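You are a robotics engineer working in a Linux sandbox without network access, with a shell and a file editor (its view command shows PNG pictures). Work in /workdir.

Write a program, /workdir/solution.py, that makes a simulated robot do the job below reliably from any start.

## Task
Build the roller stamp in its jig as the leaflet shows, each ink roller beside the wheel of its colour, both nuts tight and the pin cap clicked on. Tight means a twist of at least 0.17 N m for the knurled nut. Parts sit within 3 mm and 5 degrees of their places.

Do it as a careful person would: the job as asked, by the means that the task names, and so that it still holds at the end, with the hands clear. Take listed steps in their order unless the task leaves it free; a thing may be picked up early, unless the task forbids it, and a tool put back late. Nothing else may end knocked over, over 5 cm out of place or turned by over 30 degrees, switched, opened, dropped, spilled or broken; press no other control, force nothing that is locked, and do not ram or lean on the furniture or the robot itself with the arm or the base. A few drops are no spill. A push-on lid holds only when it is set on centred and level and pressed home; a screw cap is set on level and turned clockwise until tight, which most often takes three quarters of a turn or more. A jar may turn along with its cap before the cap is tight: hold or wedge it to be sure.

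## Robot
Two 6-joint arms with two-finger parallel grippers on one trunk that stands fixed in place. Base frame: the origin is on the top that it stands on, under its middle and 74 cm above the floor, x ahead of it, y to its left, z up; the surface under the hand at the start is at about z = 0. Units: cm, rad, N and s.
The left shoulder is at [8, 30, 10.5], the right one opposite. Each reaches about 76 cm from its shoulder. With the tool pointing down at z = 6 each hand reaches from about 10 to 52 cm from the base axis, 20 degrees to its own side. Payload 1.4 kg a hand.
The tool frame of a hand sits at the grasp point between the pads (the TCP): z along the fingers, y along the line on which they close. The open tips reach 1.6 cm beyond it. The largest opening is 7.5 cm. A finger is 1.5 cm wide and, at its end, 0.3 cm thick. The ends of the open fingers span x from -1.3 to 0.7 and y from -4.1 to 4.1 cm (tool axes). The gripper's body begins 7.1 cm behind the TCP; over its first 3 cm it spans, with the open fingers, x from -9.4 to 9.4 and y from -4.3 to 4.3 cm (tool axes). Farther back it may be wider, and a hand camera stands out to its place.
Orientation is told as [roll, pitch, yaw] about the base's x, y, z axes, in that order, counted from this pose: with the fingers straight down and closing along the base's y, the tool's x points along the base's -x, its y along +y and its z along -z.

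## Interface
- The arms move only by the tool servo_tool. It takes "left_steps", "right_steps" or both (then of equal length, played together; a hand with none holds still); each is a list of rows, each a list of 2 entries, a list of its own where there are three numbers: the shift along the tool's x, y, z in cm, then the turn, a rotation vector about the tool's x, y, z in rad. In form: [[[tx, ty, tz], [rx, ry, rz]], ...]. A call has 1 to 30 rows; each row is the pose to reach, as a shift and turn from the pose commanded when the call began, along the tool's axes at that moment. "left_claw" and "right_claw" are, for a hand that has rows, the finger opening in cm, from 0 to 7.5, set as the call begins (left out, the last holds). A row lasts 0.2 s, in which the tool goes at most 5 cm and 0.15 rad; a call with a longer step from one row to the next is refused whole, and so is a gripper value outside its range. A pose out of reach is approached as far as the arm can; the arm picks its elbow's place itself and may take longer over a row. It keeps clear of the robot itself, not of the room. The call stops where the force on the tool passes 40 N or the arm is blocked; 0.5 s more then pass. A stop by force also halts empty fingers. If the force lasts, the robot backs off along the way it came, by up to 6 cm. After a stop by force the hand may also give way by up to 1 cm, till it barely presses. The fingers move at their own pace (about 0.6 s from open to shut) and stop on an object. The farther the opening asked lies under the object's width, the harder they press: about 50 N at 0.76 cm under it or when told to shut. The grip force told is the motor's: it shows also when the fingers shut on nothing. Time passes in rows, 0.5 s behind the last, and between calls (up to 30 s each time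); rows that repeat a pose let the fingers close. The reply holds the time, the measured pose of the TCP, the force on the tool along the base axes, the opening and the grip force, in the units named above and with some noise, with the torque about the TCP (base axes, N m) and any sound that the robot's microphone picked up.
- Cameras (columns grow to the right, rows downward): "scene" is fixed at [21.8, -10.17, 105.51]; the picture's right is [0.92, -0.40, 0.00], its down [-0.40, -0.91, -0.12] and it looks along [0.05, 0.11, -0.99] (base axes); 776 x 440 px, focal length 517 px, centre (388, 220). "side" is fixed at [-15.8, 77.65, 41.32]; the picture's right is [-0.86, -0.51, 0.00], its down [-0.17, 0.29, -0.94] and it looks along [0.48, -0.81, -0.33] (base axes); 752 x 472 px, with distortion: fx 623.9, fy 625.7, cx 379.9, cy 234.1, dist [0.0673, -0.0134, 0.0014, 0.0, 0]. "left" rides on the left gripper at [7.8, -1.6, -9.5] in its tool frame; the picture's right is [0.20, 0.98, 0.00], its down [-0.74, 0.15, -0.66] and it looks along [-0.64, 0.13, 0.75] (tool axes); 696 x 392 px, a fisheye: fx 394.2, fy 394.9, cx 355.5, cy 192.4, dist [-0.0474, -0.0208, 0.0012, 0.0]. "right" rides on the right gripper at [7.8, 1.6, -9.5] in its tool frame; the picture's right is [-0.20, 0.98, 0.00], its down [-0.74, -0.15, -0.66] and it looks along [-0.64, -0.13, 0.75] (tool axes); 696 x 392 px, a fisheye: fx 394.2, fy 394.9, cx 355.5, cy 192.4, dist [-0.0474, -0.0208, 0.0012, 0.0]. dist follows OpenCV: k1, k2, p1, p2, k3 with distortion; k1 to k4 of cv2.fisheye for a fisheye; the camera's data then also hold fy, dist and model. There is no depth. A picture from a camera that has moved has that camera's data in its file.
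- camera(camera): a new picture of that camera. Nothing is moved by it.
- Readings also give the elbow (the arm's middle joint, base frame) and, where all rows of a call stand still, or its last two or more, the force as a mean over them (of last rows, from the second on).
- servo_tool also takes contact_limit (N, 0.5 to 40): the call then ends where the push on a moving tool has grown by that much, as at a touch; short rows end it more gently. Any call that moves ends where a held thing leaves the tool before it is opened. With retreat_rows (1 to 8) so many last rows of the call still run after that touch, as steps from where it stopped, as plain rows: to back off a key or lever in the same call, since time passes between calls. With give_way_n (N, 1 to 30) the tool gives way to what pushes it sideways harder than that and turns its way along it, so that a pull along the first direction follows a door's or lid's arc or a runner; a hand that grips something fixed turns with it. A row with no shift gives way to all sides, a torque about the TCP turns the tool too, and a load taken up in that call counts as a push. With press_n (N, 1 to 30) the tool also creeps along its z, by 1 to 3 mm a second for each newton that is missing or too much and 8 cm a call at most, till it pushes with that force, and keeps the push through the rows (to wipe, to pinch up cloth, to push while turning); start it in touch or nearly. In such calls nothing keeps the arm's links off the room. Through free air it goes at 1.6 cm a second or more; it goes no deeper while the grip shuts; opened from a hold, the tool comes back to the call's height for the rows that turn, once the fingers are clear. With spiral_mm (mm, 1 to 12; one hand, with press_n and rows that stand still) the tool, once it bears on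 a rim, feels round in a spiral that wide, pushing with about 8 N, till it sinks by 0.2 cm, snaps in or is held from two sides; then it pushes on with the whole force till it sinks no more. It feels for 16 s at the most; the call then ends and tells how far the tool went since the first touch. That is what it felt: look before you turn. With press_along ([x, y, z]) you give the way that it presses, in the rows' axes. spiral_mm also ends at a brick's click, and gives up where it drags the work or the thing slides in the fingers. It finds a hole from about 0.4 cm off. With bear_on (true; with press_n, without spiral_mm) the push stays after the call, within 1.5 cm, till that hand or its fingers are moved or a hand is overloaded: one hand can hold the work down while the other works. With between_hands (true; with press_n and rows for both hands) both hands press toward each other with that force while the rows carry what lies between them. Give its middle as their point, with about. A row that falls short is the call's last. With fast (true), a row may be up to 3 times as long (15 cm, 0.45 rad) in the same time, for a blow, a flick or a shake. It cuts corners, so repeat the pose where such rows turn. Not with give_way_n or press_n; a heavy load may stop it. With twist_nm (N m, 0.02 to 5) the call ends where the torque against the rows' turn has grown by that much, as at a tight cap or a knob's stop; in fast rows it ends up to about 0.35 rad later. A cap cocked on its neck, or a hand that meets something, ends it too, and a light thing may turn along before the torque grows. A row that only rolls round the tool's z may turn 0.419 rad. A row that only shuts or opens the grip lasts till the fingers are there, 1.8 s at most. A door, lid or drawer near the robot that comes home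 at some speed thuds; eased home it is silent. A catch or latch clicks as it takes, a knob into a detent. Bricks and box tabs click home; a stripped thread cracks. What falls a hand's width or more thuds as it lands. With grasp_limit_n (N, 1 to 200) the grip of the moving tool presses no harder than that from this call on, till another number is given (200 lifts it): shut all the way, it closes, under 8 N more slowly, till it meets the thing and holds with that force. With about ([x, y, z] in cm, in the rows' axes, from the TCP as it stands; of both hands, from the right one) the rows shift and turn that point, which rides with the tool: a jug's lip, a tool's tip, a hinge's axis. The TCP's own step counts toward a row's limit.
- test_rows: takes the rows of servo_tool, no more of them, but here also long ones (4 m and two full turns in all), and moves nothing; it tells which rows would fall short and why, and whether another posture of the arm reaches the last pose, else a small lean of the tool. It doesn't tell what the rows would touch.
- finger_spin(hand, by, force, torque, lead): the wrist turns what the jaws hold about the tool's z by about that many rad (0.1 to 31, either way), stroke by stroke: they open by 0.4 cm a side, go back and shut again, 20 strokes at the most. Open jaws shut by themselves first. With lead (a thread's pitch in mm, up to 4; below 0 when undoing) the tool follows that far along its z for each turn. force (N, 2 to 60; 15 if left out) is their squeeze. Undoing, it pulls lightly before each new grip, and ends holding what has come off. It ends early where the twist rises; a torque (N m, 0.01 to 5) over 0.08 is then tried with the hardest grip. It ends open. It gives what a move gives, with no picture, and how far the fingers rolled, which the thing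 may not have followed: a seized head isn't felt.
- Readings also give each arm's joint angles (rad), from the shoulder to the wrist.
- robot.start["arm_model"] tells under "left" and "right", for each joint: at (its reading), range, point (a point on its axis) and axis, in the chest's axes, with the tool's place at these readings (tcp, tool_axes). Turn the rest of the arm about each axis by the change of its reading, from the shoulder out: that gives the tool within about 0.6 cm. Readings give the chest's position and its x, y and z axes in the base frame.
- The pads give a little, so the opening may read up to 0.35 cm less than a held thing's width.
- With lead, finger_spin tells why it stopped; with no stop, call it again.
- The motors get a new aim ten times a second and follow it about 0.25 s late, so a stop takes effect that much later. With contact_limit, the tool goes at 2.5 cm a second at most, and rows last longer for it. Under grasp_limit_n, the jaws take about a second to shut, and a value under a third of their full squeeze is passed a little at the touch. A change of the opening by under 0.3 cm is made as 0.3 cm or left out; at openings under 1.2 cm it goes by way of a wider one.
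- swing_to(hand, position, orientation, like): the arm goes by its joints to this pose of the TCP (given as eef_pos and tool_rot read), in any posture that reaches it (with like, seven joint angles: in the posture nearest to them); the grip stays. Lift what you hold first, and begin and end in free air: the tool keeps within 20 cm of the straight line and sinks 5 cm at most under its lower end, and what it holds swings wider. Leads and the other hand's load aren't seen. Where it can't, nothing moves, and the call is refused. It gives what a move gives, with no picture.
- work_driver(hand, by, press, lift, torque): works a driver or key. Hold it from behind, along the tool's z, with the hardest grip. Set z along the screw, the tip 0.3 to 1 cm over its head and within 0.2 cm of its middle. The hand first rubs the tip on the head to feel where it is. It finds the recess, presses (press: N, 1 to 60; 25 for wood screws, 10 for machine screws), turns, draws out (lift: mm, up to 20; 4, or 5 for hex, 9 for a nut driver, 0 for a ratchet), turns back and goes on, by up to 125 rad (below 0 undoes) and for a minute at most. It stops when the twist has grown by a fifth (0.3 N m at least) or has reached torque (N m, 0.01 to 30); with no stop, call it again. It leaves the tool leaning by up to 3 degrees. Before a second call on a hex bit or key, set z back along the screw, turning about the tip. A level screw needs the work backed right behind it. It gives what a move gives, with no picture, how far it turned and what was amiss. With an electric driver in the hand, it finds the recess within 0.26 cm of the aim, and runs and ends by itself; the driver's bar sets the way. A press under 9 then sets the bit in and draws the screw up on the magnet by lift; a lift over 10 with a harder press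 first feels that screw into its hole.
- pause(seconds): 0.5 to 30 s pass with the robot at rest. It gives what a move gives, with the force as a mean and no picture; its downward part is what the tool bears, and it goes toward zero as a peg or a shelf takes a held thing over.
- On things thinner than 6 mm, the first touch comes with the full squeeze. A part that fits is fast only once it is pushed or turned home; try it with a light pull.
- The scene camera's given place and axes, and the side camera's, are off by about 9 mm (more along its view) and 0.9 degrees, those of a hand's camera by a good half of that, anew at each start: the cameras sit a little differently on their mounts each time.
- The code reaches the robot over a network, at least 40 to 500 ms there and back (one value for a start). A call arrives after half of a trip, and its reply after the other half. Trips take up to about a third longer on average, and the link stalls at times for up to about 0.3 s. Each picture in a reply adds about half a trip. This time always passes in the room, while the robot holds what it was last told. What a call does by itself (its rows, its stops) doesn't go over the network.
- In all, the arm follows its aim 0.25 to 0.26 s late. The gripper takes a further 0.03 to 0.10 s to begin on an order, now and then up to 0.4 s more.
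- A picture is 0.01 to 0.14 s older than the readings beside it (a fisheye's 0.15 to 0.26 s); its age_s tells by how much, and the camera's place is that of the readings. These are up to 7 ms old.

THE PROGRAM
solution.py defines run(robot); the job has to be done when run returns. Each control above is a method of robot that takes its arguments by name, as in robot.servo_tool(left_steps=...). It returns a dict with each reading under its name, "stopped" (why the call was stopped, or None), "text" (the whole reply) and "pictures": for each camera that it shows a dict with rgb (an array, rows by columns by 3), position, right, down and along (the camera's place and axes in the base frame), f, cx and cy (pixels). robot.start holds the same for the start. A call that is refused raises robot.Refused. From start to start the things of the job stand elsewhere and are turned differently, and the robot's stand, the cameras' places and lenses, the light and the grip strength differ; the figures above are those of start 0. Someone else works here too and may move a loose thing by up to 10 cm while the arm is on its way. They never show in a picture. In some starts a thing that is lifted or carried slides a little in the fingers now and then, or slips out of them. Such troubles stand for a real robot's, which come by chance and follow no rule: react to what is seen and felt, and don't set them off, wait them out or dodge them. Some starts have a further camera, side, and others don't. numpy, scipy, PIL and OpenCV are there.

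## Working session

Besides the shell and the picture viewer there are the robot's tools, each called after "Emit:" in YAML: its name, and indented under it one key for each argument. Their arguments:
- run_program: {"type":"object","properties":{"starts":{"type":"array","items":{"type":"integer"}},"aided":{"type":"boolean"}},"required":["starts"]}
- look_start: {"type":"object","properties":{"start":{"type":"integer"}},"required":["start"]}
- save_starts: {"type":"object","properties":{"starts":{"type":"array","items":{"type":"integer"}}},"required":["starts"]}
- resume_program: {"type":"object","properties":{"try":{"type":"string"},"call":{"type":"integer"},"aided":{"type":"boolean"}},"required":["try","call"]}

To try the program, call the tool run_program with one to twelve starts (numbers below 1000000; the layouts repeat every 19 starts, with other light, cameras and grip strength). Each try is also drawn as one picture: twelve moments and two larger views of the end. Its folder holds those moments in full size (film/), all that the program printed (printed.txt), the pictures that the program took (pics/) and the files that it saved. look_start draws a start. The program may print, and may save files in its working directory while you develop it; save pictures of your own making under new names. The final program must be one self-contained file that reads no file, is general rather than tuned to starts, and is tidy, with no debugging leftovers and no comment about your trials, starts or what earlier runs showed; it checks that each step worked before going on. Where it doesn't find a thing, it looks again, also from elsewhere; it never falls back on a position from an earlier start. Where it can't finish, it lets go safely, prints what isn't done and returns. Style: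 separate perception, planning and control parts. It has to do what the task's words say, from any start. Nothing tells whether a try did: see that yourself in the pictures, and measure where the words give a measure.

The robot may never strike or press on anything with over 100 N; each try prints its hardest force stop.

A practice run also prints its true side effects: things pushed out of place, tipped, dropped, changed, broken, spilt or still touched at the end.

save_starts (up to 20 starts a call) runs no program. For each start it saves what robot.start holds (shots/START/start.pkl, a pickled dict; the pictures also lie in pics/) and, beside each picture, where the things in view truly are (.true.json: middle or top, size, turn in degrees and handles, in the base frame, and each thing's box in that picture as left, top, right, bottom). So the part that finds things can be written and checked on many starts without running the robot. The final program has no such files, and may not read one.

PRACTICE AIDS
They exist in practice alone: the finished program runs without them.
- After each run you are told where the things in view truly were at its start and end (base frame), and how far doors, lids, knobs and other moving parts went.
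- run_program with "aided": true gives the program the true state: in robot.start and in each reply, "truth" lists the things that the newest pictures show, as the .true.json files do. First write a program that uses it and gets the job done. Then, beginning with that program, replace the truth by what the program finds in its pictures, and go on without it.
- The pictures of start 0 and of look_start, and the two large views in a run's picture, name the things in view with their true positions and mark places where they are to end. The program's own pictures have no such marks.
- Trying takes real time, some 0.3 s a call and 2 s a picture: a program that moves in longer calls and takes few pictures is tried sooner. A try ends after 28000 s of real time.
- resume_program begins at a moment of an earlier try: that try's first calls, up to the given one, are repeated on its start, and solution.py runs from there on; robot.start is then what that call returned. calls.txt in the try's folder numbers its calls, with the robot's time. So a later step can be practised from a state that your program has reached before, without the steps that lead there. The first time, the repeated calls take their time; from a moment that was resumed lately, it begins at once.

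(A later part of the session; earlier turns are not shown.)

```bash
cd /workdir && cat src/00*.py src/10*.py src/20*.py
```

```text
"""Builds the roller stamp in its jig."""

from collections import namedtuple
from copy import copy
from functools import cached_property, lru_cache
from itertools import product

import cv2
import numpy as np
from scipy import ndimage
from scipy.spatial import ConvexHull
from scipy.spatial.transform import Rotation

# ======================================================================================
# Geometry: poses are 4 x 4 matrices, lengths are in cm
# ======================================================================================

UP = np.array([0.0, 0.0, 1.0])
TOOL_DOWN = np.diag([-1.0, 1.0, -1.0])


def rot(vector):
    return Rotation.from_rotvec(vector).as_matrix()


def rot_log(matrix):
    return Rotation.from_matrix(matrix).as_rotvec()


def pose(position=(0, 0, 0), axes=None):
    out = np.eye(4)
    out[:3, 3] = position
    if axes is not None:
        out[:3, :3] = axes
    return out


def flat_pose(x, y, yaw=0.0, z=0.0):
    return pose((x, y, z), rot([0, 0, yaw]))


def small_pose(step):
    """The pose for a shift (first three numbers) and a rotation vector (last three)."""
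    return pose(step[:3], rot(step[3:6]))


def pose_step(origin, target):
    """The shift and turn, in the axes of `origin`, that lead to `target`."""
    relative = inverse(origin) @ target
    return np.r_[relative[:3, 3], rot_log(relative[:3, :3])]


def inverse(frame):
    return pose(-frame[:3, :3].T @ frame[:3, 3], frame[:3, :3].T)


def apply(frame, points):
    return np.asarray(points, float) @ frame[:3, :3].T + frame[:3, 3]


def shifted(frame, shift):
    return pose(frame[:3, 3] + shift, frame[:3, :3])


def unit(vectors):
    return vectors / (np.linalg.norm(vectors, axis=-1, keepdims=True) + 1e-12)


def apart(frame, other):
    """The level distance between two poses."""
    return np.linalg.norm(frame[:2, 3] - other[:2, 3])


def heading(frame):
    return np.arctan2(frame[1, 0], frame[0, 0])


def wrap(angle):
    return (angle + np.pi) % (2 * np.pi) - np.pi


def jacobian(function, x, step=1e-4):
    base = function(x)
    return np.stack([(function(x + step * e) - base) / step for e in np.eye(len(x))], -1)


class Kinematics:
    """Closed-form kinematics of one arm, for single poses or stacks of them."""

    JOINTS = [0, 1, 3, 4, 5, 6]
    SQUARE = np.array([0, 0, np.pi / 2, np.pi / 2, np.pi / 2, 0])

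    def __init__(self, start, side):
        model = start["arm_model"][side]
        self.limits = np.array(model["range"])[self.JOINTS]
        points = np.array(model["point"] + [model["tcp"]])[self.JOINTS + [7]]
        points = points + np.round(start["chest position"], 1)
        axes = unit(np.array(model["axis"])[self.JOINTS])
        for j, turn in enumerate(self.SQUARE - np.array(model["at"])[self.JOINTS]):
            spin = rot(axes[j] * turn)
            points[j + 1:] = (points[j + 1:] - points[j]) @ spin.T + points[j]
            axes[j + 1:] = axes[j + 1:] @ spin.T
        self.hand = np.sign(axes[0, 2])
        self.base = np.r_[points[0, :2], 0.0]
        wrist = np.array([points[5, 0], points[5, 1], points[4, 2]])
        self.links = np.diff([self.base, *points[1:4], wrist], axis=0) * [1, 0, 1]
        self.tool = TOOL_DOWN @ (points[6] - wrist) * [1, 0, 1]
        self.stand = np.eye(4)

    def displaced(self, step):
        """The same arm, shifted and leaning a little about its foot."""
        other = copy(self)
        other.stand = pose(self.base) @ small_pose(step) @ pose(-self.base)
        return other

    def chain(self, q):
        """The tool's pose, and the points of shoulder, elbow, wrist pitch and wrist centre."""
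        q = np.asarray(q, float) - self.SQUARE
        swing = self.hand * q[..., 0]
        pitch = np.cumsum(q[..., :4] * [0, 1, 1, 1], axis=-1)
        out = np.cumsum(np.cos(pitch) * self.links[:, 0] + np.sin(pitch) * self.links[:, 2], -1)
        high = np.cumsum(np.cos(pitch) * self.links[:, 2] - np.sin(pitch) * self.links[:, 0], -1)
        points = self.base + np.stack([out * np.cos(swing)[..., None], out * np.sin(swing)[..., None], high], -1)
        angles = np.stack([pitch[..., 3], -self.hand * q[..., 4], -self.hand * q[..., 5]], -1)
        axes = rot(swing[..., None] * UP) @ Rotation.from_euler("YXZ", angles).as_matrix() @ TOOL_DOWN
        frame = np.zeros(q.shape[:-1] + (4, 4))
        frame[..., :3, :3] = axes
        frame[..., :3, 3] = points[..., 3, :] + axes @ self.tool
        frame[..., 3, 3] = 1
        return self.stand @ frame, apply(self.stand, points)

    def forward(self, q):
        return self.chain(q)[0]

    def loads(self, q):
        """How hard the arm's weight turns each joint, in units of what is usual there."""
        tool, (shoulder, elbow, wrist, centre) = self.chain(q)
        out, hand = rot(self.hand * q[0] * UP)[0] * [1, -1, 0], apply(tool, (-2, 0, -9))
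        return np.array([0, (1.2 * elbow + 1.3 * wrist + 0.75 * hand - 3.25 * shoulder) @ out / 100,
                         (0.8 * wrist + 0.75 * hand - 1.55 * elbow) @ out / 40, (hand - wrist) @ out / 10,
                         np.cross(out, hand - centre)[2] * self.hand / 10, 0])

    def solve(self, frame):
        """Joint angles for a pose, and their least room to a limit (negative: out of reach)."""
        frame = inverse(self.stand) @ frame
        axes = frame[..., :3, :3]
        wrist = frame[..., :3, 3] - axes @ self.tool - self.base
        swing = np.arctan2(wrist[..., 1], wrist[..., 0])
        local = rot(-swing[..., None] * UP) @ axes @ TOOL_DOWN
        pitch, roll, spin = np.moveaxis(Rotation.from_matrix(local).as_euler("YXZ"), -1, 0)
        shoulder, upper, fore, drop = self.links
        out = np.hypot(wrist[..., 0], wrist[..., 1]) - shoulder[0] - np.sin(pitch) * drop[2]
        high = wrist[..., 2] - shoulder[2] - np.cos(pitch) * drop[2]
        a, b, span = np.linalg.norm(upper), np.linalg.norm(fore), np.hypot(out, high)
        stretch = (span ** 2 - a ** 2 - b ** 2) / (2 * a * b)
        bend = np.arccos(np.clip(stretch, -1, 1))
        lean = np.arctan2(out, high) - np.arctan2(b * np.sin(bend), a + b * np.cos(bend))
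        q2 = lean - np.arctan2(upper[0], upper[2])
        q3 = lean + bend - np.arctan2(fore[0], fore[2]) - q2
        q = np.stack([self.hand * swing, q2, q3, pitch - q2 - q3, -self.hand * roll, -self.hand * spin], -1)
        q = q + self.SQUARE
        room = np.minimum(q - self.limits[:, 0], self.limits[:, 1] - q).min(-1)
        return q, np.minimum(room, 3 * (0.95 - stretch))


class Camera:
    """A camera's lens (pinhole, radial or fisheye) and its pose as the robot tells it."""

    def __init__(self, picture):
        axes = np.column_stack([picture["right"], picture["down"], picture["along"]])
        self.told = pose(picture["position"], rot(rot_log(axes)))
        self.focal = np.array([picture["f"], picture.get("fy", picture["f"])])
        self.centre = np.array([picture["cx"], picture["cy"]])
        self.fisheye = picture.get("model") == "fisheye"
        dist = np.asarray(picture.get("dist", np.zeros(4)), float)
        self.terms = np.r_[dist[:4][::-1] if self.fisheye else dist[:2][::-1], 1.0]
        self.size = np.array(picture["rgb"].shape[1::-1])

    def project(self, points):
        """Pixels of points that are given in the camera's own axes."""
        off = np.hypot(points[..., 0], points[..., 1]) + 1e-9
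        angle = np.minimum(np.arctan2(off, points[..., 2]), 1.25)
        radius = angle if self.fisheye else np.tan(np.minimum(angle, 1.0))
        radius = radius * np.polyval(self.terms, radius ** 2)
        return points[..., :2] * (radius / off)[..., None] * self.focal + self.centre

    def rays(self, pixels):
        """Unit rays through pixels, in the camera's own axes."""
        plane = (np.asarray(pixels, float) - self.centre) / self.focal
        seen = np.hypot(plane[..., 0], plane[..., 1]) + 1e-9
        radius = seen
        for _ in range(8):
            radius = np.minimum(seen / np.polyval(self.terms, radius ** 2), 1.3)
        angle = radius if self.fisheye else np.arctan(radius)
        return np.concatenate([plane * (np.sin(angle) / seen)[..., None], np.cos(angle)[..., None]], -1)

    def shows(self, pixels, border=0.0):
        return np.all((pixels >= border) & (pixels <= self.size - 1 - border), axis=-1)


# ======================================================================================
# The things of the job: their looks, their sizes and the leaflet's order
# ======================================================================================

# Brightness, red over green and green over blue (logarithms, against the table top), and how
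# much the brightness varies.
MATERIALS = {
    "table": ((0.0, 0.0, 0.0), 0.2),
    "wood": ((-0.3, 0.25, 0.32), 0.15),
    "stop": ((-0.75, 0.3, 0.17), 0.15),
    "steel": ((0.0, -0.03, -0.06), 0.6),
    "rod": ((-0.35, 0.0, 0.0), 0.6),
    "finger": ((-1.1, 0.0, 0.0), 0.25),
    "black": ((-1.1, -0.03, -0.06), 0.25),
    "bore": ((-1.5, 0.0, 0.0), 0.3),
    "hub": ((0.15, 0.0, 0.0), 0.2),
    "tread": ((-0.4, 0.15, 0.15), 0.25),
    "brass": ((-0.5, 0.18, 0.75), 0.5),
    "gloss": ((-0.3, 0.15, 0.0), 0.6),
    "brown": ((-0.8, 0.45, 0.08), 0.25),
    "red": ((-0.6, 0.95, 0.0), 0.25),
    "yellow": ((-0.25, 0.14, 0.85), 0.25),
    "green": ((-0.55, -0.63, 0.46), 0.25),
    "blue": ((-0.5, -0.37, -0.55), 0.25),
    "purple": ((-0.45, 0.35, -0.68), 0.25),
}
COLOURS = ("red", "yellow", "green", "blue", "purple")

# The jig's frame has its origin on the table under the stamp, and y along the stamp.
Rod = namedtuple("Rod", "y radius top")
AXLE, PIN, POST = Rod(6.25, 0.4, 12.3), Rod(2.57, 0.3, 12.4), Rod(-6.25, 0.4, 12.3)
RODS = (AXLE, PIN, POST)
FLOOR, COLLAR, PITCH, DECK = 1.6, 0.35, 1.9, 11.6


def board_solids():
    """The jig: a board with six stops, between which the stamp's frame has a little play."""
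    solids = [box((-3.97, 3.97), (-10.48, 10.48), (0, 1.16), "wood")]
    for end in (-1, 1):
        solids.append(box((-1.18, 1.18), (7.83 * end, 9.09 * end), (1.16, 1.57), "stop"))
        for side in (-1, 1):
            solids.append(box((1.6 * side, 2.78 * side), (3.81 * end, 6.19 * end), (1.16, 1.57), "stop"))
            solids.append(drum(0.31, (1.16, 1.31), "steel", (9.6 * end,), 3.0 * side, sides=12))
    return solids


def frame_solids():
    rods = [drum(rod.radius - np.array([0, 0, 0.11]), (FLOOR, rod.top - 0.25, rod.top), "rod", (rod.y,), sides=16)
            for rod in RODS]
    return rods + [drum(1.6, (1.16, FLOOR), "steel", (AXLE.y, POST.y)),
                   drum(0.8, (FLOOR, FLOOR + COLLAR), ys=(AXLE.y,), traced=False, sides=12)]


# The leaflet's origin is on the table under the middle of its lower edge; its sheet leans back.
SHEET = pose(axes=rot([0, 0.59, 0]))


def leaflet_solid():
    """The leaflet with the room under it."""
    sheet = apply(SHEET, list(product([-0.15], (-21.3, 21.3), (0.0, 32.2))))
    return Solid(np.vstack([sheet, sheet * [1, 1, 0] + [2.0, 0, 0]]), traced=False)


def leaflet_lines():
    """Points on the lines that frame the leaflet's lower panels, and the way that each line runs."""
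    rows = [(0, y, z, 0, 1, 0) for z in (1.6, 10.3, 19.0) for y in np.arange(-20, 20.1, 1.0)]
    columns = [(0, 8.08 * k, z, 0, 0, 1) for k in np.arange(-2.5, 3) for z in np.arange(2, 19, 0.8)
               if z > 10.3 or k not in (-1.5, 0.5)]
    lines = np.array(rows + columns, float)
    return apply(SHEET, lines[:, :3]), apply(SHEET, lines[:, 3:])


def stand_solids():
    """The robot's mast and the feet of its arms, in the base frame."""
    solids = [drum(5.6, (0, 5.0), traced=False, sides=12), drum(4.2, (5.0, 30.0), x=-1.0, traced=False, sides=12)]
    for y in (-30.0, 30.0):
        solids += [box((2.3, 9.7), (y - 10.2, y + 10.2), (0, 0.6), traced=False),
                   drum(4.8, (0, 14.0), ys=(y,), x=6.0, traced=False, sides=12)]
    return solids


def bore(radius, height, y=0.0):
    return drum(radius, (height, height + 0.01), "bore", (y,), sides=20)


class Shape:
    """A kind of part, with its origin under its middle; the fingertips go `pinch` above that."""

    def __init__(self, name, material, radius, height, pinch, solids, ys=(0.0,)):
        self.name, self.material, self.solids = name, material, solids
        self.radius, self.height, self.pinch = radius, height, pinch
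        self.hull = drum(radius, (0, height), ys=ys, sides=12, traced=False)


WHEELS = [Shape(f"{colour} wheel", colour, 2.45, 1.2, 0.15, [
    drum(2.3, (0, 1.19), "tread", traced=False), drum(2.15, (1.19, 1.2), colour), bore(0.45, 1.2)])
    for colour in COLOURS]
ROLLERS = [Shape(f"{colour} roller", colour, 1.2, 1.9, 0.4, [
    drum((1.05, 1.2, 1.2, 1.05), (0.28, 0.4, 1.5, 1.62), colour), drum(0.78, (0.04, 1.86), "hub"), bore(0.36, 1.86)])
    for colour in COLOURS]
SPACER = Shape("spacer", "black", 1.0, 0.7, 0.05, [drum(1.0, (0.04, 0.66), "black"), drum(0.45, (0.66, 0.67), traced=False)])
GRIP = Shape("grip", "brown", 1.5, 9.6, 4.0, [
    drum((1.41, 1.5, 1.41), (0.02, 4.8, 9.57), "brown"), drum(1.4, (9.57, 9.58), "gloss"), bore(0.45, 9.58)])
PLATE = Shape("side plate", "steel", 1.6, 0.4, -0.4, [
    drum(1.6, (0.39, 0.4), "steel", (AXLE.y, POST.y)), drum(1.59, (0, 0.39), "stop", (AXLE.y, POST.y), traced=False),
    *(bore(rod.radius + 0.045, 0.4, rod.y) for rod in RODS)], ys=(AXLE.y, POST.y))
NUT = Shape("nut", "brass", 1.2, 1.2, 0.25, [drum(1.2, (0.03, 1.15), "brass"), bore(0.42, 1.15)])
CAP = Shape("pin cap", "black", 0.7, 1.4, 0.35, [drum((0.7, 0.7, 0.5, 0.2), (0.03, 1.2, 1.32, 1.4), "black")])
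ROUND_SHAPES = [*WHEELS, *ROLLERS, SPACER, GRIP, NUT, CAP]
PLATE_REST = 1.2

Step = namedtuple("Step", "shape y seat top")


def leaflet_steps():
    """Each part with the place of its origin in the jig, and the height at which it meets its rod."""
    steps = []
    for level, wheel in enumerate(WHEELS):
        seat = FLOOR + COLLAR + level * PITCH
        if level:
            steps.append(Step(SPACER, AXLE.y, seat - SPACER.height, AXLE.top))
        steps.append(Step(wheel, AXLE.y, seat, AXLE.top))
    steps += [Step(roller, PIN.y, FLOOR + level * PITCH, PIN.top) for level, roller in enumerate(ROLLERS)]
    return steps + [Step(GRIP, POST.y, FLOOR, POST.top), Step(PLATE, 0.0, DECK - PLATE.height, AXLE.top + 0.3),
                    Step(NUT, AXLE.y, DECK, AXLE.top), Step(NUT, POST.y, DECK, POST.top), Step(CAP, PIN.y, DECK, PIN.top)]


# Sections through a finger, from its tip: z, front x, back x, inner y and outer y.
FINGER = ((1.58, 0.72, -0.49, -0.013, 0.29), (-1.1, 0.72, -2.865, 0.074, 0.763),
          (-4.77, 0.7, -6.14, 0.318, 2.306), (-6.3, 0.75, -9.4, 0.35, 2.5))


@lru_cache(maxsize=None)
def finger_slabs(side):
    return [Solid(np.array([(x, side * y, z) for z, front, back, inner, outer in FINGER[k:k + 2]
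                            for x, y in ((front, inner), (front, outer), (back, inner), (back, outer - 0.1))]),
                  *(("finger", True) if k < 2 else ("any", False))) for k in range(3)]


def finger_solids(width, traced=False):
    """What a hand's camera sees of its own gripper, in the tool's axes."""
    slabs = [slab.moved(pose((0, side * width / 2, 0)), traced and slab.traced)
             for side in (-1, 1) for slab in finger_slabs(side)]
    return slabs + [box((-9.4, 0.9), (-4.5, 4.5), (-9, -5.7), traced=False)]


def camera_mount(side):
    """The pose in which a hand's camera is meant to sit on the tool."""
    place = np.array([7.8, -1.6 if side == "left" else 1.6, -9.5])
    along, right = -unit(place + 0.34 * UP), unit(np.cross(UP, place))
    return pose(place, np.column_stack([right, np.cross(along, right), along]))
```

```bash
cd /workdir && cat src/15*.py src/30*.py src/35*.py
```

```text
class Solid:
    """A convex body of one material: it hides things, shows an outline and can be bumped into."""

    def __init__(self, corners, material="any", traced=True):
        hull = ConvexHull(corners)
        self.corners, self.material, self.traced = hull.points, material, traced
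        self.planes, face = np.unique(np.round(hull.equations, 6) + 0.0, axis=0, return_inverse=True)
        face = face.ravel()
        pairs = [(*np.delete(simplex, k), face[i], face[j])
                 for i, (simplex, beside) in enumerate(zip(hull.simplices, hull.neighbors))
                 for k, j in enumerate(beside) if face[i] < face[j]]
        self.edges = np.array(pairs)

    def moved(self, frame, traced=None):
        other = copy(self)
        other.corners = apply(frame, self.corners)
        normals = self.planes[:, :3] @ frame[:3, :3].T
        other.planes = np.column_stack([normals, self.planes[:, 3] - normals @ frame[:3, 3]])
        other.traced = self.traced if traced is None else traced
        return other

    def distance(self, points):
        """How far points lie outside, at least (negative inside)."""
        return (points @ self.planes[:, :3].T + self.planes[:, 3]).max(-1)

    def depth(self, rays):
        """How far unit rays from the origin go until they meet the body (inf: they miss it)."""
        out = np.full(len(rays), np.inf)
        middle = self.corners.mean(0)
        size = np.linalg.norm(self.corners - middle, axis=1).max()
        close = middle @ middle - (rays @ middle) ** 2 < size ** 2
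        slope = rays[close] @ self.planes[:, :3].T
        reach = -self.planes[:, 3] / np.where(np.abs(slope) < 1e-9, 1e-9, slope)
        enter = np.where(slope < 0, reach, 0.0).max(-1)
        leave = np.where(slope >= 0, reach, np.inf).min(-1)
        out[close] = np.where((enter < leave) & (enter > 0), enter, np.inf)
        return out

    def outline(self, spacing):
        """Points on the outline as the origin sees it, `spacing` rad apart, and outward normals."""
        facing = self.planes[:, 3] > 0
        edges = self.edges[facing[self.edges[:, 2]] != facing[self.edges[:, 3]]]
        a, b = self.corners[edges[:, 0]], self.corners[edges[:, 1]]
        ends = np.r_[0.0, np.cumsum(np.linalg.norm(unit(a) - unit(b), axis=1))]
        marks = np.arange(spacing / 2, ends[-1], spacing)
        k = np.searchsorted(ends, marks) - 1
        share = (marks - ends[k]) / (ends[k + 1] - ends[k])
        normals = unit(np.cross(a, b))[k]
        return a[k] + (b - a)[k] * share[:, None], -normals * np.sign(normals @ self.corners.mean(0))[:, None]


def box(xs, ys, zs, material="any", traced=True):
    return Solid(np.array(list(product(xs, ys, zs)), float), material, traced)


def drum(radius, zs, material="any", ys=(0.0,), x=0.0, traced=True, sides=32):
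    """An upright cylinder; with several radii a barrel, with two ys a bar with round ends."""
    angles = np.linspace(0, 2 * np.pi, sides, endpoint=False)
    radii = np.broadcast_to(radius, len(zs)) * (1 + (np.pi / sides) ** 2 / 3)
    return Solid(np.array([(x + r * np.cos(a), y + r * np.sin(a), z)
                           for r, z in zip(radii, zs) for y in ys for a in angles]), material, traced)


def moved(solids, frame, traced=None):
    return [solid.moved(frame, traced) for solid in solids]


# ======================================================================================
# Perception: pictures, and fitting the outlines of known shapes to them
# ======================================================================================

EDGE_NOISE = 1.5


class View:
    """A picture with its camera's best known pose; `tones` are brightness and two colour axes."""

    def __init__(self, picture):
        self.camera = Camera(picture)
        self.pose = self.camera.told
        self.rgb = picture["rgb"].astype(np.float32)
        self.linear = 255 * (self.rgb / 255) ** 2.2
        logs = np.log(self.rgb + 12.0)
        tones = np.dstack([logs.mean(-1), logs[..., 0] - logs[..., 1], logs[..., 1] - logs[..., 2]])
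        usual = tones[::4, ::4].reshape(-1, 3)
        usual = usual[usual[:, 0] > np.percentile(usual[:, 0], 45)]
        self.tones = tones - np.median(usual, axis=0)
        self.spread_slants = {}

    @cached_property
    def slants(self):
        """For eight directions, how clearly each pixel lies on an edge that runs across it."""
        tones = cv2.GaussianBlur(self.tones, (0, 0), 0.9) * np.float32([1.0, 1.3, 1.3])
        dx, dy = (cv2.Sobel(tones, -1, k, 1 - k, scale=1 / 8) for k in (1, 0))
        steep = [np.linalg.norm(dx * np.cos(a) + dy * np.sin(a), axis=2) for a in np.arange(8, dtype=np.float32) * np.pi / 8]
        clear = np.maximum(steep - 1.5 * np.roll(steep, 4, axis=0) - 0.006, 0)
        return clear / (clear + 0.025)

    def slants_within(self, reach):
        """The same for edges up to `reach` px away, less what clutter gives in every direction."""
        if reach not in self.spread_slants:
            maps = np.array([cv2.GaussianBlur(cv2.dilate(slant, disc(reach - 1)), (0, 0), reach / 2) for slant in self.slants])
            self.spread_slants[reach] = np.pad(maps - 0.7 * maps.mean(0), ((0, 0), (1, 1), (1, 1)))
        return self.spread_slants[reach]

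    def pixels(self, points):
        return self.camera.project(apply(inverse(self.pose), points))

    def ground(self, pixels, height):
        """Where the rays through pixels come down to a height."""
        rays = self.camera.rays(pixels) @ self.pose[:3, :3].T
        reach = (height - self.pose[2, 3]) / np.minimum(rays[..., 2], -1e-3)
        return self.pose[:3, 3] + rays * reach[..., None]


def sample(image, pixels):
    """The image at a grid (rows by columns by 2) of pixels."""
    pixels = pixels.astype(np.float32)
    return cv2.remap(image, pixels[..., 0], pixels[..., 1], cv2.INTER_CUBIC, borderMode=cv2.BORDER_REPLICATE)


def nearest_solid(solids, rays):
    """For each ray, the index of the first solid that it meets (-1: none) and the distance."""
    depths = np.array([solid.depth(rays) for solid in solids])
    return np.where(np.isfinite(depths.min(0)), depths.argmin(0), -1), depths.min(0)


Edges = namedtuple("Edges", "points pixels normals contrast owner")


def contrast_filter(inside, outside):
    """Weights on the tones that give 1 for the step between two materials; zeros if it is unsure."""
    (tone_in, spread_in), (tone_out, spread_out) = MATERIALS[inside], MATERIALS[outside]
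    step = np.subtract(tone_out, tone_in)
    weights = step / np.array([spread_in ** 2 + spread_out ** 2, 0.015, 0.015])
    return weights / (weights @ step) if weights @ step > 2.0 else np.zeros(3)


def visible_edges(camera, solids, spacing, room=2.0):
    """The outline points of the traced solids (in the camera's axes) that show against something else."""
    outlines = [(k, *solid.outline(spacing / camera.focal[0])) for k, solid in enumerate(solids) if solid.traced]
    owner = np.concatenate([np.full(len(points), k) for k, points, _ in outlines])
    points, outward = (np.concatenate([outline[i] for outline in outlines]) for i in (1, 2))
    pixels = camera.project(points)
    keep = camera.shows(pixels, 3.0) & (points[:, 2] > 0.5)
    owner, points, outward, pixels = owner[keep], points[keep], outward[keep], pixels[keep]
    along = unit(camera.project(points + 0.01 * np.cross(unit(points), outward)) - pixels)
    normals = along[:, ::-1] * [1, -1]
    normals *= np.sign(np.sum(normals * (camera.project(points + 0.01 * outward) - pixels), 1))[:, None]
    probes = pixels + normals * np.array([-room, -0.4, 0.4, room])[:, None, None]
    hit, depth = (a.reshape(4, -1) for a in nearest_solid(solids, camera.rays(probes.reshape(-1, 2))))
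    seen = np.array([solid.material for solid in solids] + ["table"])[hit]
    keep = (hit[1] == owner) & (seen[0] == seen[1]) & (seen[2] == seen[3]) & (seen[1] != seen[2])
    keep &= (depth[2] > np.linalg.norm(points, axis=1) - 0.25) & (seen[2] != "any")
    pairs = list(zip(seen[1][keep], seen[2][keep]))
    filters = {pair: contrast_filter(*pair) for pair in set(pairs)}
    contrast = np.array([filters[pair] for pair in pairs]).reshape(-1, 3)
    return Edges(points[keep], pixels[keep], normals[keep], contrast, owner[keep])


def find_edges(view, edges, reach):
    """How far along its normal each edge is seen (px), and whether it is seen at all."""
    offsets = np.arange(-np.ceil(reach) - 3, np.ceil(reach) + 3.1, 0.5)
    grid = edges.pixels[:, None] + edges.normals[:, None] * offsets[:, None]
    beside = edges.normals[:, None, ::-1] * [1, -1]
    tones = sum(sample(view.tones, grid + k * beside) for k in (-1, 0, 1)) / 3
    colours = sum(sample(view.linear, grid + k * beside) for k in (-1, 0, 1)) / 3
    slope = 6 * ndimage.gaussian_filter1d(tones, 1.6, axis=1, order=1)
    strength = np.where(edges.contrast.any(1)[:, None], np.einsum("nsc,nc->ns", slope, edges.contrast),
                        np.linalg.norm(slope, axis=2) / 0.4)
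    peaks = (strength >= np.roll(strength, 1, 1)) & (strength >= np.roll(strength, -1, 1)) & (np.abs(offsets) <= reach)
    score = np.where(peaks, np.minimum(strength, 1.2) * np.exp(-0.5 * (offsets / reach) ** 2), 0.0)
    best, rows = np.clip(score.argmax(1), 5, len(offsets) - 6), np.arange(len(score))[:, None]
    window = best[:, None] + np.arange(-4, 5)
    profile = colours[rows, window]
    across = profile[:, -3:].mean(1) - profile[:, :3].mean(1)
    rise = np.maximum(np.einsum("nsc,nc->ns", np.diff(profile, axis=1), across), 0.0) ** 2 + 1e-6
    found = np.sum(rise * (offsets[window][:, :-1] + 0.25), 1) / rise.sum(1)
    return found, (score.max(1) > 0.2) & view.camera.shows(edges.pixels + edges.normals * found[:, None], 2.0)


def search_edges(view, trace, size):
    """The x, of `size` standard normal numbers, that lays an outline best on the picture's edges.

    trace(x) gives the normals of the outline near x, and its pixels as a function of x.
    """
    random = np.random.default_rng(0)
    swarm, best = 1.2 * random.normal(size=(min(6000, 30 * 4 ** size), size)), np.zeros(size)
    for reach in (7, 4, 2):
        normals, pixels_at = trace(best)
        if len(normals) < 8:
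            break
        keep = np.unique(np.linspace(0, len(normals) - 1, 220).astype(int))
        slope = jacobian(pixels_at, best)[keep]
        origin = pixels_at(best)[keep] - slope @ best + 1.5
        slant = np.round(np.arctan2(*normals[keep].T[::-1]) * 8 / np.pi).astype(int) % 8
        stiffness = np.eye(size) + np.einsum("nki,nkj->ij", slope, slope) / len(keep) / reach ** 2
        for scatter in (0.7, 0.4, 0.2):
            pixels = origin + (swarm @ slope.reshape(-1, size).T).reshape(len(swarm), -1, 2)
            column, row = np.moveaxis(np.clip(pixels, 0, view.camera.size + 1).astype(int), -1, 0)
            scores = 100 * view.slants_within(reach)[slant, row, column].mean(1) - np.sum(swarm ** 2, 1) / 2
            leaders = swarm[np.argsort(-scores)[:len(swarm) // 40 + 10]]
            steps = random.normal(size=(min(len(swarm), 1500), size)) @ np.linalg.inv(np.linalg.cholesky(stiffness))
            best, swarm = leaders[0], np.vstack([leaders, leaders[random.integers(len(leaders), size=len(steps))] + scatter * steps])
    return best


Fit = namedtuple("Fit", "x information support count")


def fit_outline(view, bodies, placing, size, fixed=()):
    """Finds the x, of `size` standard normal numbers, for which some bodies match the picture.

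    Each body is a list of solids, and placing(x) gives their poses in the camera's axes; `fixed`
    solids are in these axes already. `support` is the matched share of `count` outline points.
    """
    body_of = np.repeat(np.arange(len(bodies)), [len(body) for body in bodies])

    def outline(x, spacing):
        frames = placing(x)
        solids = [solid for body, frame in zip(bodies, frames) for solid in moved(body, frame)]
        edges = visible_edges(view.camera, solids + list(fixed), spacing)

        def pixels_at(other):
            shifts = (np.array(placing(other)) @ np.linalg.inv(frames))[body_of[edges.owner]]
            return view.camera.project(np.einsum("nij,nj->ni", shifts[:, :3, :3], edges.points) + shifts[:, :3, 3])

        return edges, pixels_at

    def trace(x):
        edges, pixels_at = outline(x, 4.0)
        return edges.normals, pixels_at

    x = search_edges(view, trace, size)
    for reach in (4.0, 2.5, 2.0):
        edges, pixels_at = outline(x, 2.5)
        if len(edges.points) < 8:
            return Fit(x, np.zeros((size, size)), 0.0, 0)
        found, seen = find_edges(view, edges, reach)
        slope, start = np.einsum("nk,nki->ni", edges.normals, jacobian(pixels_at, x)), x
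        for scale in np.geomspace(reach, max(0.35, reach / 5), 5):
            miss = slope @ (x - start) - found
            weights = seen / (1 + (miss / scale) ** 2) ** 2 / EDGE_NOISE ** 2
            information = slope.T @ (slope * weights[:, None])
            x = x - np.linalg.solve(information + np.eye(size), slope.T @ (weights * miss) + x)
    return Fit(x, information, float(np.mean(seen & (np.abs(slope @ (x - start) - found) < 0.9))), len(found))
# ======================================================================================
# Perception: finding things on the table
# ======================================================================================

Sighting = namedtuple("Sighting", "shape pose score")


def top_view(view, height, step):
    """The tones as seen from above on the plane at a height, where they show, and each pixel's place."""
    x, y = np.meshgrid(np.arange(-5, 72, step), np.arange(-62, 78, step))
    places = np.stack([x, y, np.full_like(x, height)], -1)
    pixels = view.pixels(places)
    return sample(view.tones, pixels), view.camera.shows(pixels), places


def disc(radius):
    return cv2.getStructuringElement(cv2.MORPH_ELLIPSE, (2 * round(radius) + 1,) * 2)


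def peaks(image, least, radius, most):
    """The rows and columns of an image's highest local peaks."""
    found = np.argwhere((image > least) & (image >= cv2.dilate(image, disc(radius))))
    return tuple(found[np.argsort(-image[tuple(found.T)])[:most]].T)


def material_mask(tones, material, step):
    """The pixels of a top view that may show a material."""
    tones = cv2.GaussianBlur(tones, (0, 0), 0.15 / step)
    if material == "black":
        darkness = cv2.morphologyEx(tones[..., 0], cv2.MORPH_BLACKHAT, np.ones((round(5 / step),) * 2, np.uint8))
        return (darkness > 0.42) & (tones[..., 0] < -0.45) & (np.hypot(tones[..., 1], tones[..., 2]) < 0.25)
    hue = unit(np.array(MATERIALS[material][0][1:]))
    along, across = tones[..., 1:] @ hue, tones[..., 1:] @ [-hue[1], hue[0]]
    return (along > (0.13 if material == "brown" else 0.2)) & (np.abs(across) < 0.04 + 0.22 * along)


def expected_tones(view, solids, pixels):
    """The tones that solids in the base frame would give to a grid of pixels (nan where they could
    be anything), as bright as they show within their range; and which solid each pixel shows."""
    hit, _ = nearest_solid(moved(solids, inverse(view.pose)), view.camera.rays(pixels.reshape(-1, 2)))
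    hit, light = hit.reshape(pixels.shape[:2]), sample(view.tones[..., 0], pixels)
    tones = np.zeros((*hit.shape, 3))
    for k in np.unique(hit[hit >= 0]):
        tone, spread = MATERIALS.get(solids[k].material, ([np.nan] * 3, 0.0))
        tones[hit == k] = np.clip(light[hit == k].mean(), tone[0] - spread, tone[0] + spread), *tone[1:]
    return tones, hit


def resemblance(view, solids, around=(), slack=0.1):
    """How well the picture correlates with these solids on their surroundings (1 at best), and
    at which shift in pixels; `slack` is the largest shift tried, as a share of their size."""
    corners = view.pixels(np.vstack([solid.corners for solid in solids]))
    low, high = corners.min(0), corners.max(0)
    size = (high - low).min()
    xs, ys = np.linspace(low - 0.2 * size - 1, high + 0.2 * size + 1, 26).T
    pixels = np.stack(np.meshgrid(xs, ys), -1)
    expected, hit = expected_tones(view, [*solids, *around], pixels)
    known = np.isfinite(expected[..., 0]) & view.camera.shows(pixels)
    if (known & (hit >= 0) & (hit < len(solids))).sum() < 30:
        return 0.0, np.zeros(2)
    expected, cell = np.nan_to_num(expected, nan=-0.5), np.array([ys[1] - ys[0], xs[1] - xs[0]])
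    expected = np.dstack([ndimage.gaussian_filter(expected[..., k], blur / cell + 0.3)
                          for k, blur in enumerate((0.5, 1.1, 1.1))])
    shifts = np.array(list(product(np.linspace(-1, 1, 5), repeat=2))) * slack * size
    a, b = expected[known], sample(view.tones, pixels[known] + shifts[:, None])
    a, b = ((tones - tones.mean(-2, keepdims=True)) * [0.5, 1, 1] for tones in (a, b))
    scores = np.sum(a * b, axis=(1, 2)) / np.sqrt(np.sum(a * a) * np.sum(b * b, axis=(1, 2)) + 1e-9)
    return float(scores.max()), shifts[scores.argmax()]


def in_sight(view, points, around):
    """Whether points within the robot's reach show in the picture, past the solids around."""
    local = apply(inverse(view.pose), points)
    _, depth = nearest_solid(moved(around, inverse(view.pose)), unit(local))
    near = (points[:, 0] > -10) & (np.hypot(points[:, 0], np.abs(points[:, 1]) - 30) < 75)
    return near & view.camera.shows(view.camera.project(local)) & (depth > np.linalg.norm(local, axis=1))


def find_round_parts(view, shapes, around, step=0.2):
    """Upright round parts that the picture seems to show; `around` are solids known to be there."""
    tops = {height: top_view(view, height, step) for height in (0.9, 4.5, 7.5)}
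    sightings = []
    for shape in shapes:
        patch = np.mean([material_mask(tones, shape.material, step) & shown
                         for height, (tones, shown, _) in tops.items() if height < max(shape.height, 1)], axis=0)
        core, halo = (cv2.filter2D(patch, -1, kernel / kernel.sum())
                      for kernel in (disc(shape.radius / step), disc((shape.radius + 1) / step)))
        places = tops[0.9][2][peaks(cv2.GaussianBlur(core - halo, (0, 0), 0.3 / step), 0.1, shape.radius / step, 25)]
        places[:, 2] = shape.height / 2
        for middle in places[in_sight(view, places, around)]:
            score, shift = resemblance(view, moved(shape.solids, flat_pose(*middle[:2])), around, 0.16)
            sightings.append(Sighting(shape, flat_pose(*view.ground(view.pixels(middle) + shift, middle[2])[:2]), score))
    return distinct([sighting for sighting in sightings if sighting.score > 0.6])


def distinct(sightings):
    """The best of each group of sightings that claim the same place."""
    kept = []
    for new in sorted(sightings, key=lambda sighting: -sighting.score):
        if all(apart(new.pose, old.pose) > max(new.shape.radius, old.shape.radius) for old in kept):
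            kept.append(new)
    return kept


def find_jig(view, step=0.3):
    """The pose of the jig's wooden board, but for half a turn; None if it doesn't show."""
    tones, shown, places = top_view(view, 1.0, step)
    wood = np.float32(material_mask(tones, "wood", step) & shown)
    evidence = (shown & (tones[..., 0] > -0.85)) * (2 * wood - 1)
    grid = np.stack(np.meshgrid(*[np.arange(-45, 46) * step] * 2, [0.0]), -1)[:, :, 0]
    best = []
    for yaw in np.arange(-np.pi / 2, np.pi / 2, 0.04):
        x, y, _ = np.abs(np.moveaxis(grid @ rot(UP * yaw), -1, 0))
        board, rim = (x < 4.0) & (y < 10.5), (x < 5.5) & (y < 12.0)
        sign = np.where(board, (x > 2.8) | (y > 9.0), -1.0 * rim).astype(np.float32)
        scores = cv2.filter2D(evidence, -1, sign, borderType=cv2.BORDER_CONSTANT)
        filled = cv2.filter2D(wood, -1, np.maximum(sign, 0), borderType=cv2.BORDER_CONSTANT) / np.maximum(sign, 0).sum()
        scores = np.where(filled > 0.35, scores / np.abs(sign).sum(), 0)
        best.append((scores.max(), *places.reshape(-1, 3)[scores.argmax(), :2], yaw))
    return flat_pose(*max(best)[1:]) if max(best)[0] > 0.4 else None


def find_leaflet(view, jig):
    """The leaflet that stands beyond the jig, from the lines of its print."""
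    points, ways = leaflet_lines()
    shifts = np.array(list(product(np.arange(12, 24, 0.3), np.arange(-20, 20, 0.4), [0.0]))) + jig[:3, 3]
    lines, best = view.slants_within(2), []
    for yaw in np.arange(-0.3, 0.3, 0.02):
        turned = apply(flat_pose(0, 0, yaw), np.array([points, points + ways]))
        dx, dy = np.diff(view.pixels(turned + shifts.mean(0)), axis=0)[0].T
        slant = np.round(np.arctan2(dx, -dy) * 8 / np.pi).astype(int) % 8
        column, row = np.clip(view.pixels(turned[0] + shifts[:, None]) + 1.5, 0, view.camera.size + 1).astype(int).T
        scores = lines[slant[:, None], row, column].mean(0)
        best.append((scores.max(), *shifts[scores.argmax(), :2], yaw))
    return flat_pose(*max(best)[1:]), max(best)[0]


def find_plate(view, around, step=0.1):
    """The side plate, from the row of its three holes and its outline; an empty list if it doesn't show."""
    tones, shown, places = top_view(view, PLATE_REST + PLATE.height, step)
    ring = cv2.circle(np.zeros((21, 21), np.uint8), (10, 10), 9, 1, 1)
    light, colour = cv2.GaussianBlur(tones[..., 0], (0, 0), 1.5), np.hypot(tones[..., 1], tones[..., 2])
    dots = np.where(shown & (cv2.dilate(colour, ring) < 0.3), cv2.erode(light, ring) - light, 0)
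    found = peaks(dots, 0.04, 4, 600)
    clear = in_sight(view, places[found] + UP * 0.2, around)
    holes, strength = places[found][clear], dots[found][clear]
    rows = []
    for a, b in np.argwhere(np.abs(np.linalg.norm(holes[:, None] - holes, axis=2) - (AXLE.y - POST.y)) < 0.45):
        misses = np.linalg.norm(holes - holes[a] - (holes[b] - holes[a]) * (AXLE.y - PIN.y) / (AXLE.y - POST.y), axis=1)
        if misses.min() < 0.35:
            (x, y, _), (dx, dy, _) = (holes[a] + holes[b]) / 2, holes[a] - holes[b]
            rows.append((strength[[a, b, misses.argmin()]].min(), x, y, np.arctan2(-dx, dy)))
    sightings = []
    for _, *rough in sorted(rows)[-5:]:
        def at(x):
            return flat_pose(*(rough + x * [0.15, 0.15, 0.02]), PLATE_REST)

        fit = fit_outline(view, [PLATE.solids], lambda x: [inverse(view.pose) @ at(x)], 3, moved(around, inverse(view.pose)))
        sightings += [Sighting(PLATE, at(fit.x), fit.support)] if fit.support > 0.45 and fit.count > 30 else []
    return distinct(sightings)
```

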